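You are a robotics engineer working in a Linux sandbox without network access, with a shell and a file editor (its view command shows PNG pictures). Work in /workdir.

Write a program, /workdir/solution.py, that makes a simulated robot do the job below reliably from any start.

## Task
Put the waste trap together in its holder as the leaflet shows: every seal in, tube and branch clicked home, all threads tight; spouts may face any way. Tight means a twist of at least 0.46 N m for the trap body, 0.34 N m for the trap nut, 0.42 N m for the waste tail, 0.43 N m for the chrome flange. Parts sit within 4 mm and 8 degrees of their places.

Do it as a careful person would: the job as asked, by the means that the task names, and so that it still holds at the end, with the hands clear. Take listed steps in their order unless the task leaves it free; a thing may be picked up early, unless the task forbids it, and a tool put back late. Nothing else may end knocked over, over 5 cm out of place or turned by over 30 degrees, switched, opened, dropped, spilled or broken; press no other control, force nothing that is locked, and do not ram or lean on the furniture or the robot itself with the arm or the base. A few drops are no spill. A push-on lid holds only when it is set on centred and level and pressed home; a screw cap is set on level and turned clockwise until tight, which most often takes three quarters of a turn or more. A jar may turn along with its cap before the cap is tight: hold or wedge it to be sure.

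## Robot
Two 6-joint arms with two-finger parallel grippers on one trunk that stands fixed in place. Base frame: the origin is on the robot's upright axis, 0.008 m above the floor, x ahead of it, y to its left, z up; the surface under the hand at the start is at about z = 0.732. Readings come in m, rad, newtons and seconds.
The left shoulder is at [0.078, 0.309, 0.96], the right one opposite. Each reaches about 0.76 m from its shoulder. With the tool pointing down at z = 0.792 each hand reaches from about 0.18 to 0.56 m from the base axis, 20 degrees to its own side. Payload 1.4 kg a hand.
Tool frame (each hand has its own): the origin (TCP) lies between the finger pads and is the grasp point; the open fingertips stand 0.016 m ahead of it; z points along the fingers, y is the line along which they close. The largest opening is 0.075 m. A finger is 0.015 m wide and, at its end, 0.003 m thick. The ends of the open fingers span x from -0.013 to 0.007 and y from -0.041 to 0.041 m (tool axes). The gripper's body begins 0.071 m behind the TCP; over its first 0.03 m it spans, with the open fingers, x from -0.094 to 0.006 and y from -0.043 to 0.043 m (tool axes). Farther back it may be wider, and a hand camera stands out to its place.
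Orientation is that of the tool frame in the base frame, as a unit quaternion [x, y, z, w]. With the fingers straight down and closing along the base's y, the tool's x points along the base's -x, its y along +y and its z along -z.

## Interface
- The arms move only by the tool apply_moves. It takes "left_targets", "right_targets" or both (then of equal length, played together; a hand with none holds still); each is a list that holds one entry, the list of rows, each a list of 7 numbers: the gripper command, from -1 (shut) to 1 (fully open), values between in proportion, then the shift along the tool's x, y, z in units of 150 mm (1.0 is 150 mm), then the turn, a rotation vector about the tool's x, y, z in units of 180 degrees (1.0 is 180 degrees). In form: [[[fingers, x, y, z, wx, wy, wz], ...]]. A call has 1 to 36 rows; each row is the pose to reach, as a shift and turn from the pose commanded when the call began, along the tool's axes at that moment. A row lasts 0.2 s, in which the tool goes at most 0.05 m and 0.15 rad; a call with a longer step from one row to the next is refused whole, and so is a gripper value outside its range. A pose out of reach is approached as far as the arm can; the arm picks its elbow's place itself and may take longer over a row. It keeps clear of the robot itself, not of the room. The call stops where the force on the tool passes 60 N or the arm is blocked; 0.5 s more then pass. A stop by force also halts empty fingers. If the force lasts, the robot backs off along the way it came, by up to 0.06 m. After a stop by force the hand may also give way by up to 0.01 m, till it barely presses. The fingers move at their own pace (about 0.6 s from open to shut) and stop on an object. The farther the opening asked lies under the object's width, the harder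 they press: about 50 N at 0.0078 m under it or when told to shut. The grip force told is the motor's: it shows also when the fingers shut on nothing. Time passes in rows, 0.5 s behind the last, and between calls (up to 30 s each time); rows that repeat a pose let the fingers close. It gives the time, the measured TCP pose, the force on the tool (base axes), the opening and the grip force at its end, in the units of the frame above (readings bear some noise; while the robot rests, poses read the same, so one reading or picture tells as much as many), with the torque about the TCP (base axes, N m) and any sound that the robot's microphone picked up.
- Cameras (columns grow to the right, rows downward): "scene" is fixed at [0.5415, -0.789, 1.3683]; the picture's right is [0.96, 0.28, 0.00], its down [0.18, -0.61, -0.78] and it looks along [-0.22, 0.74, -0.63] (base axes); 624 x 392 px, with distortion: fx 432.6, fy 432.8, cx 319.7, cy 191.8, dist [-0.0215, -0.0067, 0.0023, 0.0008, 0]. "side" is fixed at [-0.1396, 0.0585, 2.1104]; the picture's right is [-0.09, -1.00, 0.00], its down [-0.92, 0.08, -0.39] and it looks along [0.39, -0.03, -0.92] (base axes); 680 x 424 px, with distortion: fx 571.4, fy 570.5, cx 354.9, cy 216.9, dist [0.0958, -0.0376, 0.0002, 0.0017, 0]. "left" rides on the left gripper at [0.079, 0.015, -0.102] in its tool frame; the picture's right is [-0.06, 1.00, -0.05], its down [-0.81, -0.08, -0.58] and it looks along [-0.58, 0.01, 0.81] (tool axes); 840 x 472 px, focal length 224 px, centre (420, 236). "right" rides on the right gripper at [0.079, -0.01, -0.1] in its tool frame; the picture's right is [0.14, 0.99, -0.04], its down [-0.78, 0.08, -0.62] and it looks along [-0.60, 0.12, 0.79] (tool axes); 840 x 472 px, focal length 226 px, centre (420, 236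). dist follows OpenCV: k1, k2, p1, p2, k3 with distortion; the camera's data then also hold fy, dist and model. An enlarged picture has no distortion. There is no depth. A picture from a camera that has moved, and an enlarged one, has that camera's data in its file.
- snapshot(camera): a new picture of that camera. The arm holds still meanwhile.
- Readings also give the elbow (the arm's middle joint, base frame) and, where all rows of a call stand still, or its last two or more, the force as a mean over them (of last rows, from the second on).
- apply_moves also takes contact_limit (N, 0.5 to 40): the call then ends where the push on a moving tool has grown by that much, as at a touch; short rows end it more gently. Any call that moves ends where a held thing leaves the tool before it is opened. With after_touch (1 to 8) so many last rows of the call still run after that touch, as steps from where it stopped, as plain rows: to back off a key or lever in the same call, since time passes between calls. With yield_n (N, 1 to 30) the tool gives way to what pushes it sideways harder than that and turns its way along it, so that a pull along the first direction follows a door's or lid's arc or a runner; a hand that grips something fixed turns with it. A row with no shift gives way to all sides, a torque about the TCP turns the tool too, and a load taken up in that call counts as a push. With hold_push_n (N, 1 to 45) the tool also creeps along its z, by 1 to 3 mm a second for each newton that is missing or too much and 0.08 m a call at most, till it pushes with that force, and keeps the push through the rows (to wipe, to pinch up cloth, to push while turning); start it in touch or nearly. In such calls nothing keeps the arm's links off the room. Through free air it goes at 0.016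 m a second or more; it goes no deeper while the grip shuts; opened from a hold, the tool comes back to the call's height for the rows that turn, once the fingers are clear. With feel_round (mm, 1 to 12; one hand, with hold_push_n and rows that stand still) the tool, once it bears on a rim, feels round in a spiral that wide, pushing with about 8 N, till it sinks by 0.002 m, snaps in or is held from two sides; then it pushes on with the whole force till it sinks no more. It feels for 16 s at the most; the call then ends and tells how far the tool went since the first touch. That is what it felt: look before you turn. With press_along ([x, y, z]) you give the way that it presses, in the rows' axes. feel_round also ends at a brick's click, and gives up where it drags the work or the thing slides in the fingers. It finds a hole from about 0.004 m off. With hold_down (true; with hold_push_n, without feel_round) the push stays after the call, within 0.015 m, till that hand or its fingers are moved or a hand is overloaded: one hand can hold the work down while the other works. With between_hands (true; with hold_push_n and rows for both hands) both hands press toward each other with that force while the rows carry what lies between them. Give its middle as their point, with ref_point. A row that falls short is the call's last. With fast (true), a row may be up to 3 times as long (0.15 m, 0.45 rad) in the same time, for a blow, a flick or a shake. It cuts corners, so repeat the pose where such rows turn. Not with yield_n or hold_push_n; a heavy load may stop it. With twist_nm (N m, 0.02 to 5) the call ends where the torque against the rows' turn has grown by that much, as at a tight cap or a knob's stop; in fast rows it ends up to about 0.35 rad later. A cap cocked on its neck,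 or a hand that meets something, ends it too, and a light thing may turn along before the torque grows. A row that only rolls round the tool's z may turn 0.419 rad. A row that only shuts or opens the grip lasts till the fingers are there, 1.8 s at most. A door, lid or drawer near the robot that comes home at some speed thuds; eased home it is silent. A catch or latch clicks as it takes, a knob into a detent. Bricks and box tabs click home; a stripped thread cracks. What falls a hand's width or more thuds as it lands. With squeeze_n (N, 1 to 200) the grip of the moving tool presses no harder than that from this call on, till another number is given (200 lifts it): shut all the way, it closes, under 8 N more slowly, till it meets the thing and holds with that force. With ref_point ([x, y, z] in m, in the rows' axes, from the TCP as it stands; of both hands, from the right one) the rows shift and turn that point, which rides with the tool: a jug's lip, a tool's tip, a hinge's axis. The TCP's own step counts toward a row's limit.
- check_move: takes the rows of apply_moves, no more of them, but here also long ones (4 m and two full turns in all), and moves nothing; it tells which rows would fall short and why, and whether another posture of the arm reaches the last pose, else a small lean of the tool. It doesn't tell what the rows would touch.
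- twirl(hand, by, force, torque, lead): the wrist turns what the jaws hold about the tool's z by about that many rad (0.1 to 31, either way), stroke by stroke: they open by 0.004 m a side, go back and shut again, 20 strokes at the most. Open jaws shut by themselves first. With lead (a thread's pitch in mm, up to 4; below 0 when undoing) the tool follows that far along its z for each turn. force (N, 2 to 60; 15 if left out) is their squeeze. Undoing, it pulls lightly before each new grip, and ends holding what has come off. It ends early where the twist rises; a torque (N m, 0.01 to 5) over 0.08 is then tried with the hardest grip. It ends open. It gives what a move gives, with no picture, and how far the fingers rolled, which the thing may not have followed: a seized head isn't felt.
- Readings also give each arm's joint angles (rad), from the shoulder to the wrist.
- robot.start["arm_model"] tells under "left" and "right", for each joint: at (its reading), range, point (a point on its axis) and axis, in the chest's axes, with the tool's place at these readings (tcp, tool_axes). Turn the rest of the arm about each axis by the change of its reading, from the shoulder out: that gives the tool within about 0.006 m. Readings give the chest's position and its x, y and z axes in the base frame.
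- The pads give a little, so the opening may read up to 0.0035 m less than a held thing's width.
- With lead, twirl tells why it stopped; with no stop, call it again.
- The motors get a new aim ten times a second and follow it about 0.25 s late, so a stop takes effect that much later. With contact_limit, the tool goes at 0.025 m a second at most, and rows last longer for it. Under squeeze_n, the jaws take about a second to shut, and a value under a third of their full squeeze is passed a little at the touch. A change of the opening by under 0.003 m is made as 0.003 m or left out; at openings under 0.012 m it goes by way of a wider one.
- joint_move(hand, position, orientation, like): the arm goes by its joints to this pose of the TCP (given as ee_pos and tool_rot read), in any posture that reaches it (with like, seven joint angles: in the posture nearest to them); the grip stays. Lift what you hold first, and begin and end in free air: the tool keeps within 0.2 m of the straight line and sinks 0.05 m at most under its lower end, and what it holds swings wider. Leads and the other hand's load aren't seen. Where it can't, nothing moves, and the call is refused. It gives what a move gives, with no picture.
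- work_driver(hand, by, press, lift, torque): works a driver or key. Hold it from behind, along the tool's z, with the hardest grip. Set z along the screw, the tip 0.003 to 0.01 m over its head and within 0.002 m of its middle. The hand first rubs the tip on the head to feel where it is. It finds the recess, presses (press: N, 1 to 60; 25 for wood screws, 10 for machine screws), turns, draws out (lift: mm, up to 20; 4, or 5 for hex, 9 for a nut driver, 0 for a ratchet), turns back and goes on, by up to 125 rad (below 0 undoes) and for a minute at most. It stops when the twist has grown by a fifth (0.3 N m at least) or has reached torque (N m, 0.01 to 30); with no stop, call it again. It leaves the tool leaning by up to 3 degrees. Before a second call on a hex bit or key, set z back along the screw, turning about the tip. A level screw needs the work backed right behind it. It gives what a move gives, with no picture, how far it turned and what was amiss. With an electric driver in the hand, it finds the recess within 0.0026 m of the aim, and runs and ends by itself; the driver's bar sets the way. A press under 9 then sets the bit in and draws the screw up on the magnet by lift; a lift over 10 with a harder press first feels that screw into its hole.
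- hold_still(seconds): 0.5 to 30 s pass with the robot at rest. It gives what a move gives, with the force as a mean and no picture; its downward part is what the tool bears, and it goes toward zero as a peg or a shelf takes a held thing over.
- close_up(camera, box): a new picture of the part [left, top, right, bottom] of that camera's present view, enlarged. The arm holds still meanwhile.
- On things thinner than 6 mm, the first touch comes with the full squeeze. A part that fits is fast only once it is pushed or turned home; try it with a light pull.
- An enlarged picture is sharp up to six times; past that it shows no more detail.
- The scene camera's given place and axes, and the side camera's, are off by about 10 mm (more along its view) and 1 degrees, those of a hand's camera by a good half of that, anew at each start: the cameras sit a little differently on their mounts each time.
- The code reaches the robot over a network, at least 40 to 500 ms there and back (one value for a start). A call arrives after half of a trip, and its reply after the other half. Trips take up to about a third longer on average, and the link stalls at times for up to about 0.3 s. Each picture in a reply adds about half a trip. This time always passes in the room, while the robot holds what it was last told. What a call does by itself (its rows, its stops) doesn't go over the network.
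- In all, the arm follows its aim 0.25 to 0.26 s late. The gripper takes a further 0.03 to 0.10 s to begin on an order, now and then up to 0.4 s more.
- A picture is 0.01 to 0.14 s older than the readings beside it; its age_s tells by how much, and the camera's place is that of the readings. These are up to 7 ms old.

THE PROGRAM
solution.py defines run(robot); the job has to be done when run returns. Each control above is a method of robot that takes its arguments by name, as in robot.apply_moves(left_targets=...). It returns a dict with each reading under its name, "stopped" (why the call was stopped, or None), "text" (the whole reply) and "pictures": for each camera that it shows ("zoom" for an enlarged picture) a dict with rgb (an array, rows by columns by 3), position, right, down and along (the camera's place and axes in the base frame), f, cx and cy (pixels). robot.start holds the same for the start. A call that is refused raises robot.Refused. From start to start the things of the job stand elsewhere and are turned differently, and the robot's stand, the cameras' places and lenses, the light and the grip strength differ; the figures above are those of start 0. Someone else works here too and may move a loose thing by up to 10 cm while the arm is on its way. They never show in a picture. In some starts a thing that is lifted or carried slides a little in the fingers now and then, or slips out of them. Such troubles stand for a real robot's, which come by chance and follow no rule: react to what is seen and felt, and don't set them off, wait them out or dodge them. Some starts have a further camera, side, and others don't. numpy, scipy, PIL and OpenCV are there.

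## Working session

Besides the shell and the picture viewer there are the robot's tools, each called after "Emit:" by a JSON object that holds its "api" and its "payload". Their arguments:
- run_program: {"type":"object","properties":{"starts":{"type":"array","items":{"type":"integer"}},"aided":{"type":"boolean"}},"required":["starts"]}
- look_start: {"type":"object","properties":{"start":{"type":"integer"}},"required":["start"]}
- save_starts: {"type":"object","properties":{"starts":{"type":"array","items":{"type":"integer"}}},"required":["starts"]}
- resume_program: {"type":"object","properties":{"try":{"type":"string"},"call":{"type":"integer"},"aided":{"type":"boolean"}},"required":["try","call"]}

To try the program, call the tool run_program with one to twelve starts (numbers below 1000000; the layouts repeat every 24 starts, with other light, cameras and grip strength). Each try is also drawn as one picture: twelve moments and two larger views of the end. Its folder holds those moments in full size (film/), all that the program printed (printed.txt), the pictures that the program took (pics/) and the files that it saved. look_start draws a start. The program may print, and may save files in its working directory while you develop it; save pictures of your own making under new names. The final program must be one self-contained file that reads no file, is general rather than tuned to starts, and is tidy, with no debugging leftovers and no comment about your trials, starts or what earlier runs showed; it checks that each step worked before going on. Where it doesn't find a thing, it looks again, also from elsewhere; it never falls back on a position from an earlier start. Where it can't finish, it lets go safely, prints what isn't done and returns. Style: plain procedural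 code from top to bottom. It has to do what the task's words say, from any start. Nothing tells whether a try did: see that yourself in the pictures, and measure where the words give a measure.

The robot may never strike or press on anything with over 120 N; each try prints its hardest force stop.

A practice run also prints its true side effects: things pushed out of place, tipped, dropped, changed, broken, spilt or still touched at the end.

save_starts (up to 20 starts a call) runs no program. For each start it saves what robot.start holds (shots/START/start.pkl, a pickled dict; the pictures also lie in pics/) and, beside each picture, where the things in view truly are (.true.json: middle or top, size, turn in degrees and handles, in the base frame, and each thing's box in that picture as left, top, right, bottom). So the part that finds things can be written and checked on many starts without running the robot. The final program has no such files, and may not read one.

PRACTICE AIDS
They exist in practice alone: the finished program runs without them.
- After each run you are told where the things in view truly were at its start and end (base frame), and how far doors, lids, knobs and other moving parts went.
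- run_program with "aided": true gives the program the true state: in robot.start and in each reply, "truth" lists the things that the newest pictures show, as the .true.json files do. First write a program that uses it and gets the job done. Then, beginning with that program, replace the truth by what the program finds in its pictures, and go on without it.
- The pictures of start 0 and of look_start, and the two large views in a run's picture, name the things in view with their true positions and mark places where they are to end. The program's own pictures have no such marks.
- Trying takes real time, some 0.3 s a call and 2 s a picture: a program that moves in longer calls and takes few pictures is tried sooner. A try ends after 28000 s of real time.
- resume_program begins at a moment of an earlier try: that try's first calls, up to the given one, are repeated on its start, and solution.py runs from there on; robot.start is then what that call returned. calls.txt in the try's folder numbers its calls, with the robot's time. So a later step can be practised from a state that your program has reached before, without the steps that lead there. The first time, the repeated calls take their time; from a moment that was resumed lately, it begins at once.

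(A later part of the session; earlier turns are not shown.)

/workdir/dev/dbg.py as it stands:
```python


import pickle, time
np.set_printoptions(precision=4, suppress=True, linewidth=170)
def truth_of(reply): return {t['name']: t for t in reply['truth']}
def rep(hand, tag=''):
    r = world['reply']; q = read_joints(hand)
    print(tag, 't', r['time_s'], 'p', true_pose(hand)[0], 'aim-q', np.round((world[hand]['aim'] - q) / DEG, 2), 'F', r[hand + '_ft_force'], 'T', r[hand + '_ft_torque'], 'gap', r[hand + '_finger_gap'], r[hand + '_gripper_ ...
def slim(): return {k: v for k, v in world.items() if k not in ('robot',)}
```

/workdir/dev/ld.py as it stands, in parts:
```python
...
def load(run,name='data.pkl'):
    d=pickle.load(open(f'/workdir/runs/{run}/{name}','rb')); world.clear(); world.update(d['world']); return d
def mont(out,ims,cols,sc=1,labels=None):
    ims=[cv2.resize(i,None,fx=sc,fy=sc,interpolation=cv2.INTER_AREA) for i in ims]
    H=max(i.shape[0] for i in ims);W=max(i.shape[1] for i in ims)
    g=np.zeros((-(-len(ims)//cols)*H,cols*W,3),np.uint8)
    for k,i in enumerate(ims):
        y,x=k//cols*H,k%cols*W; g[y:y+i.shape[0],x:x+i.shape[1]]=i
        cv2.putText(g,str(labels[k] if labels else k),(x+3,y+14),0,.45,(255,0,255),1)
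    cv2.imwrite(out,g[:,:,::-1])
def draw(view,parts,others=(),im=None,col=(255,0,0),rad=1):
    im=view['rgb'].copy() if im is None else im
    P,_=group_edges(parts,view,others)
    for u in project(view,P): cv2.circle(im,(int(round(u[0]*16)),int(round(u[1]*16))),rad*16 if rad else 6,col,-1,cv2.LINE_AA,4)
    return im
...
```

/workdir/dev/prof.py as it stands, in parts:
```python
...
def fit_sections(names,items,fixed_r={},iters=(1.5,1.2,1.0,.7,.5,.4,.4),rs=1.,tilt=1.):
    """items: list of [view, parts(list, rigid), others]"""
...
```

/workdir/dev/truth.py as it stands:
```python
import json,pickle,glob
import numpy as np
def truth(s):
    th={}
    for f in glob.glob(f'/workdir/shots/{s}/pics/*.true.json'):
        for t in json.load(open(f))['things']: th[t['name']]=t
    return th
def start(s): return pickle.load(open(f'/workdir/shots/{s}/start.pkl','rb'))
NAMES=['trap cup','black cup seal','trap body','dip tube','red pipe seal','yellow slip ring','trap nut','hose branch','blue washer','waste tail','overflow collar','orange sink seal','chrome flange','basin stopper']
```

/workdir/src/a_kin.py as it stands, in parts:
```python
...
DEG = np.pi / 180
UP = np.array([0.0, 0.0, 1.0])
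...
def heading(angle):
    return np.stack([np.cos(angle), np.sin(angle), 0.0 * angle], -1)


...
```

View /workdir/dev/a.png

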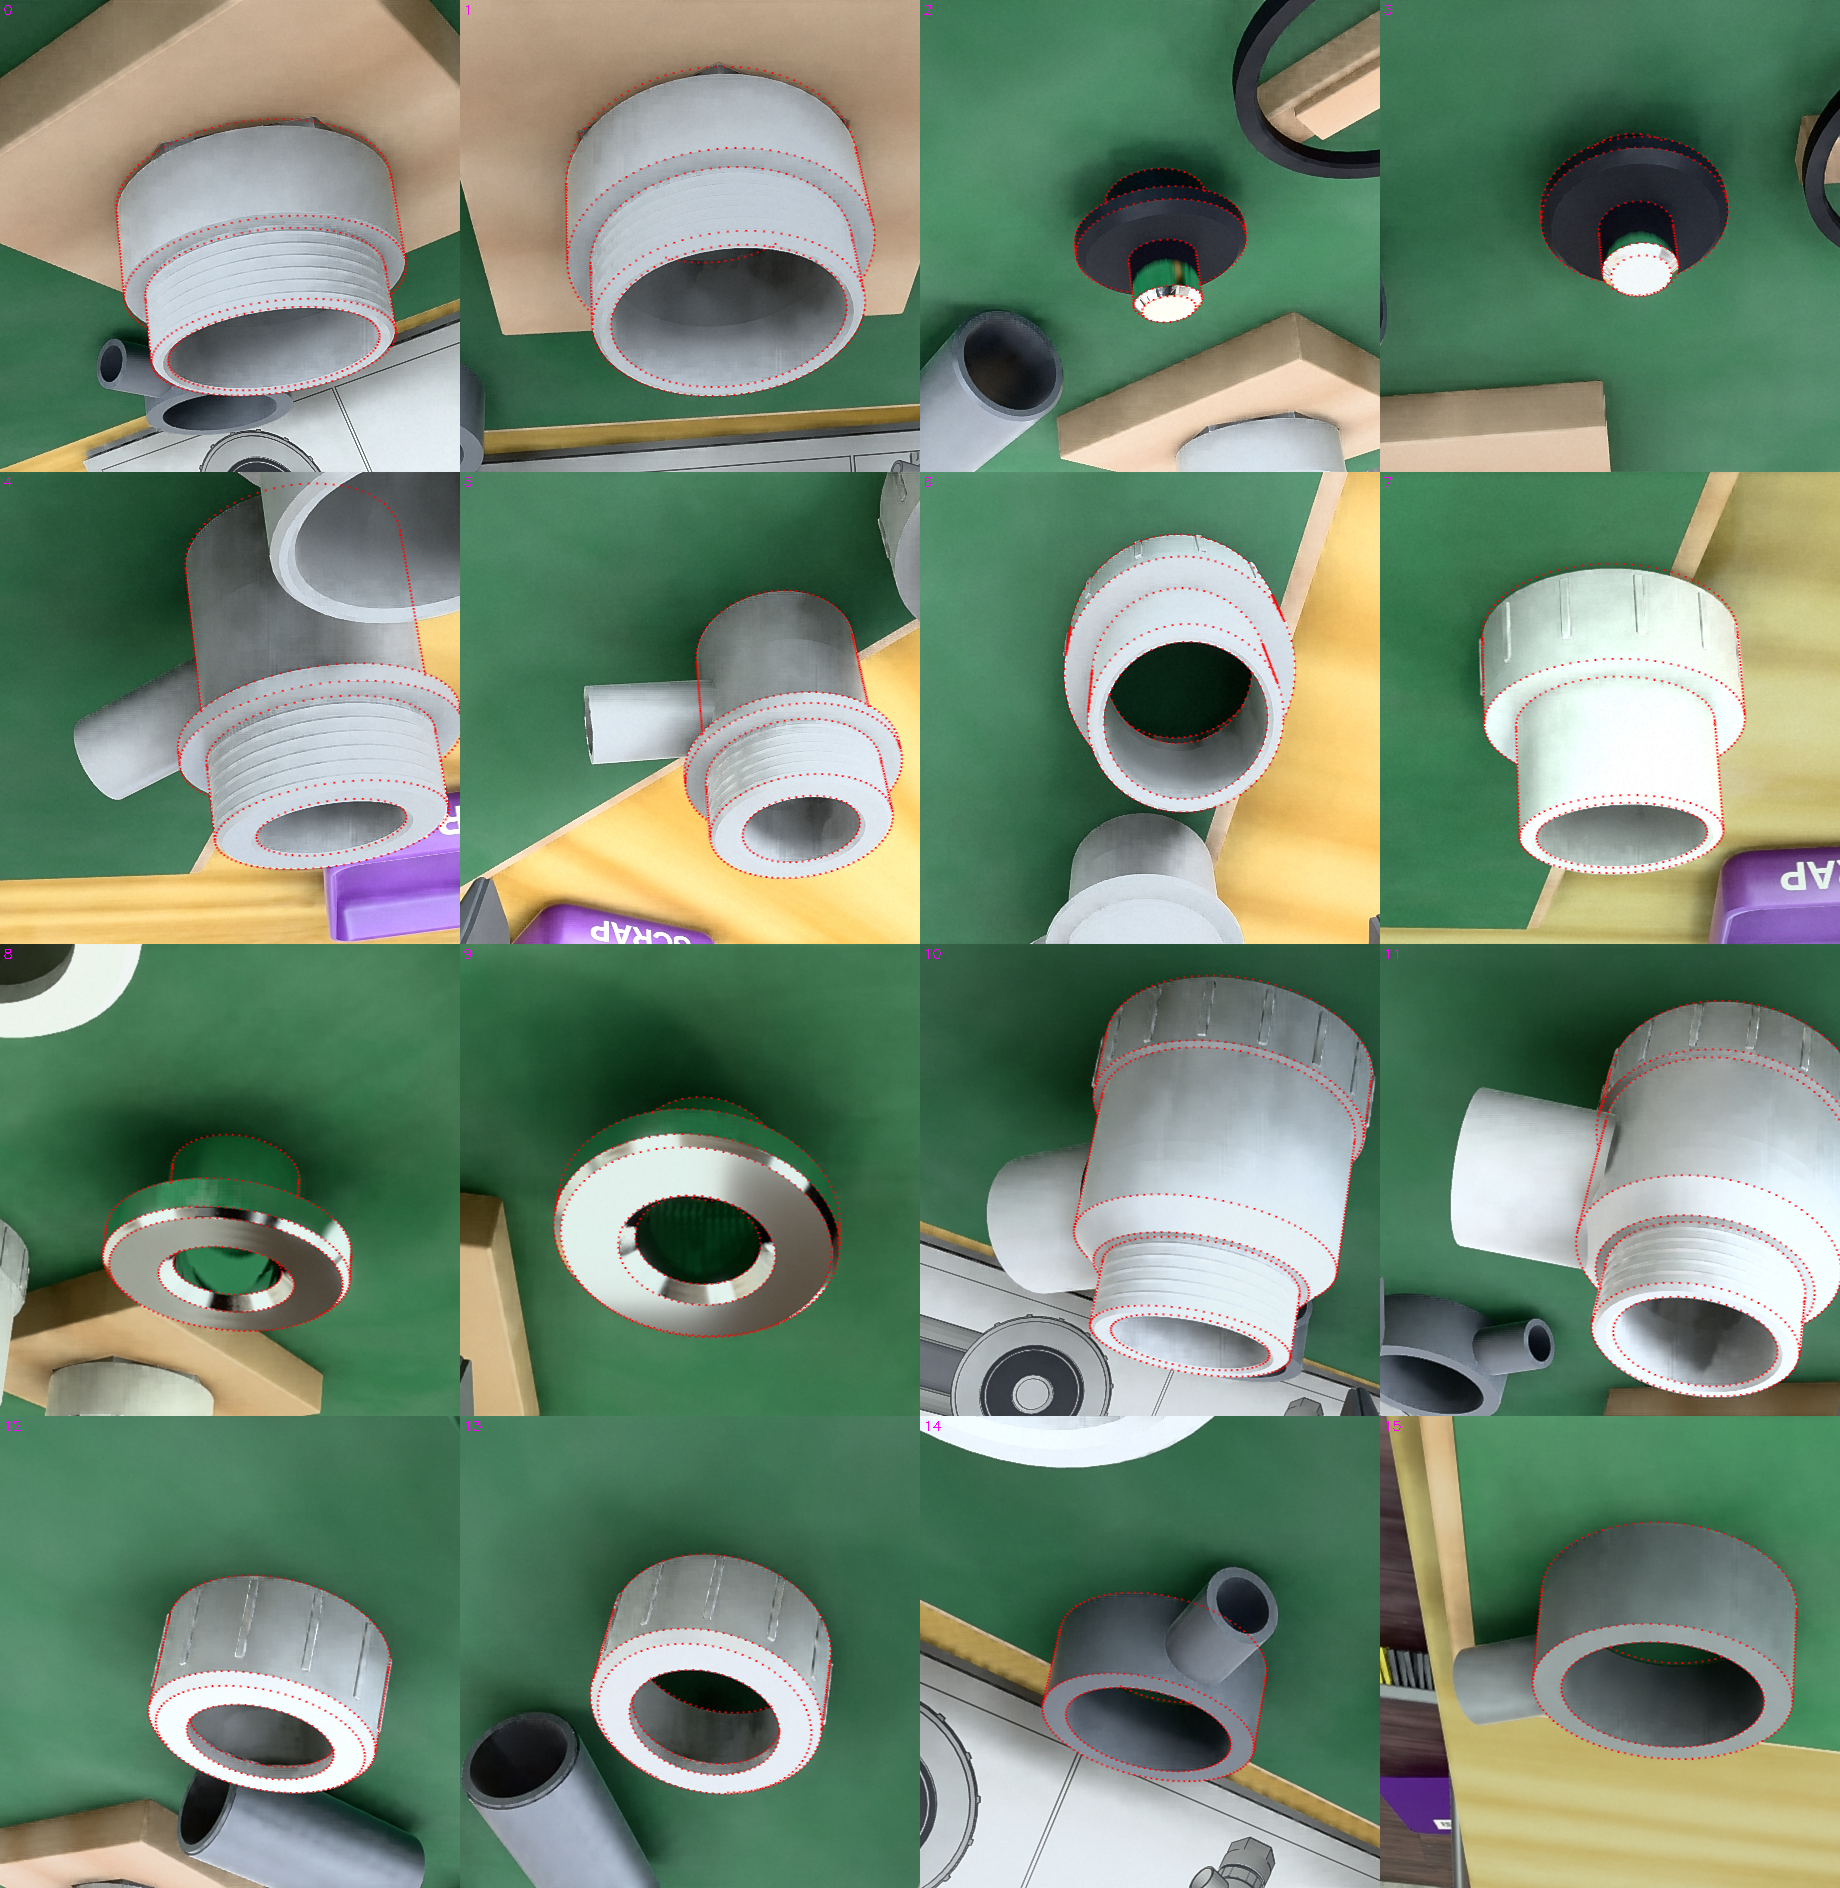

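```bash
cd /workdir
cat > src/d_shape.py <<'E'


# ---------------------------------------------------------------- the parts

def ring(inner, outer, height):
    return [(inner, 0), (outer, 0), (outer, height), (inner, height)]


# Half sections of the parts, (radius, height) in mm.
SECTIONS = {
    "trap cup": [(0, 18), (29.6, 18), (29.6, 37.8), (25.3, 37.8), (25.3, 52), (21.9, 52), (21.9, 19), (0, 19)],
    "black cup seal": ring(26.0, 29.6, 4),
    "trap body": [(26.2, 0), (29.4, 0), (29.4, 14.6), (27.6, 14.6), (27.6, 45.9), (22.5, 51), (20.65, 51), (20.65, 65),
                  (16.35, 65), (16.35, 29)],
    "dip tube": ring(13.3, 16, 70),
    "red pipe seal": ring(16.6, 20, 5),
    "yellow slip ring": ring(16.5, 20, 4),
    "trap nut": [(21.3, 0), (25.4, 0), (25.4, 22), (23.4, 24), (16.45, 24), (16.45, 20.8), (21.3, 20.8)],
    "hose branch": [(16.6, 0), (20.6, 0), (20.6, 37.9), (25.5, 37.9), (25.5, 41), (20.7, 41), (20.7, 56), (13.3, 56),
                    (13.3, 20)],
    "blue washer": ring(21.25, 25.5, 4),
    "waste tail": [(21.4, 0), (25.4, 0), (25.4, 19), (19.4, 19), (19.4, 42), (16.25, 42), (16.25, 15), (21.4, 15)],
    "overflow collar": ring(19.95, 25.5, 20),
    "orange sink seal": ring(20.15, 27, 6),
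    "chrome flange": [(12.85, 0), (15.4, 0), (15.4, 20), (29, 20), (29, 26.5), (27.4, 28), (16, 28), (12.85, 24.9)],
    "basin stopper": [(0, 0), (11.4, 0), (11.4, 9.8), (19, 9.8), (19, 12.8), (16.5, 14.9), (7.5, 14.9), (7.5, 25.9),
                      (5.9, 27.5), (0, 27.5)],
}
E
cd dev && python3 - <<'E'
exec(open('ld.py').read())
from truth import *
st=start(0)
def hit(cam,u,z):
    c=st['pictures'][cam]; x=cv2.undistortPoints(np.float64([[u]]),np.array([[c['f'],0,c['cx']],[0,c['fy'],c['cy']],[0,0,1]]),np.array(c['dist'],float))[0,0]
    d=x[0]*c['right']+x[1]*c['down']+c['along']; return c['position']+d*(z-c['position'][2])/d[2]
for z in(.87,.893): print(z,'side',hit('side',(175,342),z),hit('side',(583,289),z),'scene',hit('scene',(160,275),z),hit('scene',(32,243),z),hit('scene',(300,75),z))
for s in range(24):
    t=truth(s)
    if 'leaflet' in t and 'green work board' in t:
        b=t['green work board'];a=heading(b['yaw']*DEG);o=np.cross(UP,a)
        print(s,{n[:6]:np.round([(np.array(t[n]['centre'])-b['centre'])@e for e in(a,o,UP)],3).tolist() for n in('leaflet','trap cup','numbered head','scrap tray') if n in t})
E
```

```text
0.87 side [0.125 0.421 0.87 ] [ 0.166 -0.472  0.87 ] scene [ 0.198 -0.455  0.87 ] [-0.039 -0.457  0.87 ] [0.176 0.268 0.87 ]
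0.893 side [0.12  0.414 0.893] [ 0.16  -0.462  0.893] scene [ 0.213 -0.471  0.893] [-0.012 -0.472  0.893] [0.193 0.219 0.893]
2 {'leafle': [0.041, 0.289, 0.119], 'trap c': [0.001, 0.043, 0.023]}
16 {'leafle': [0.009, 0.294, 0.119], 'trap c': [-0.0, 0.042, 0.023]}
```

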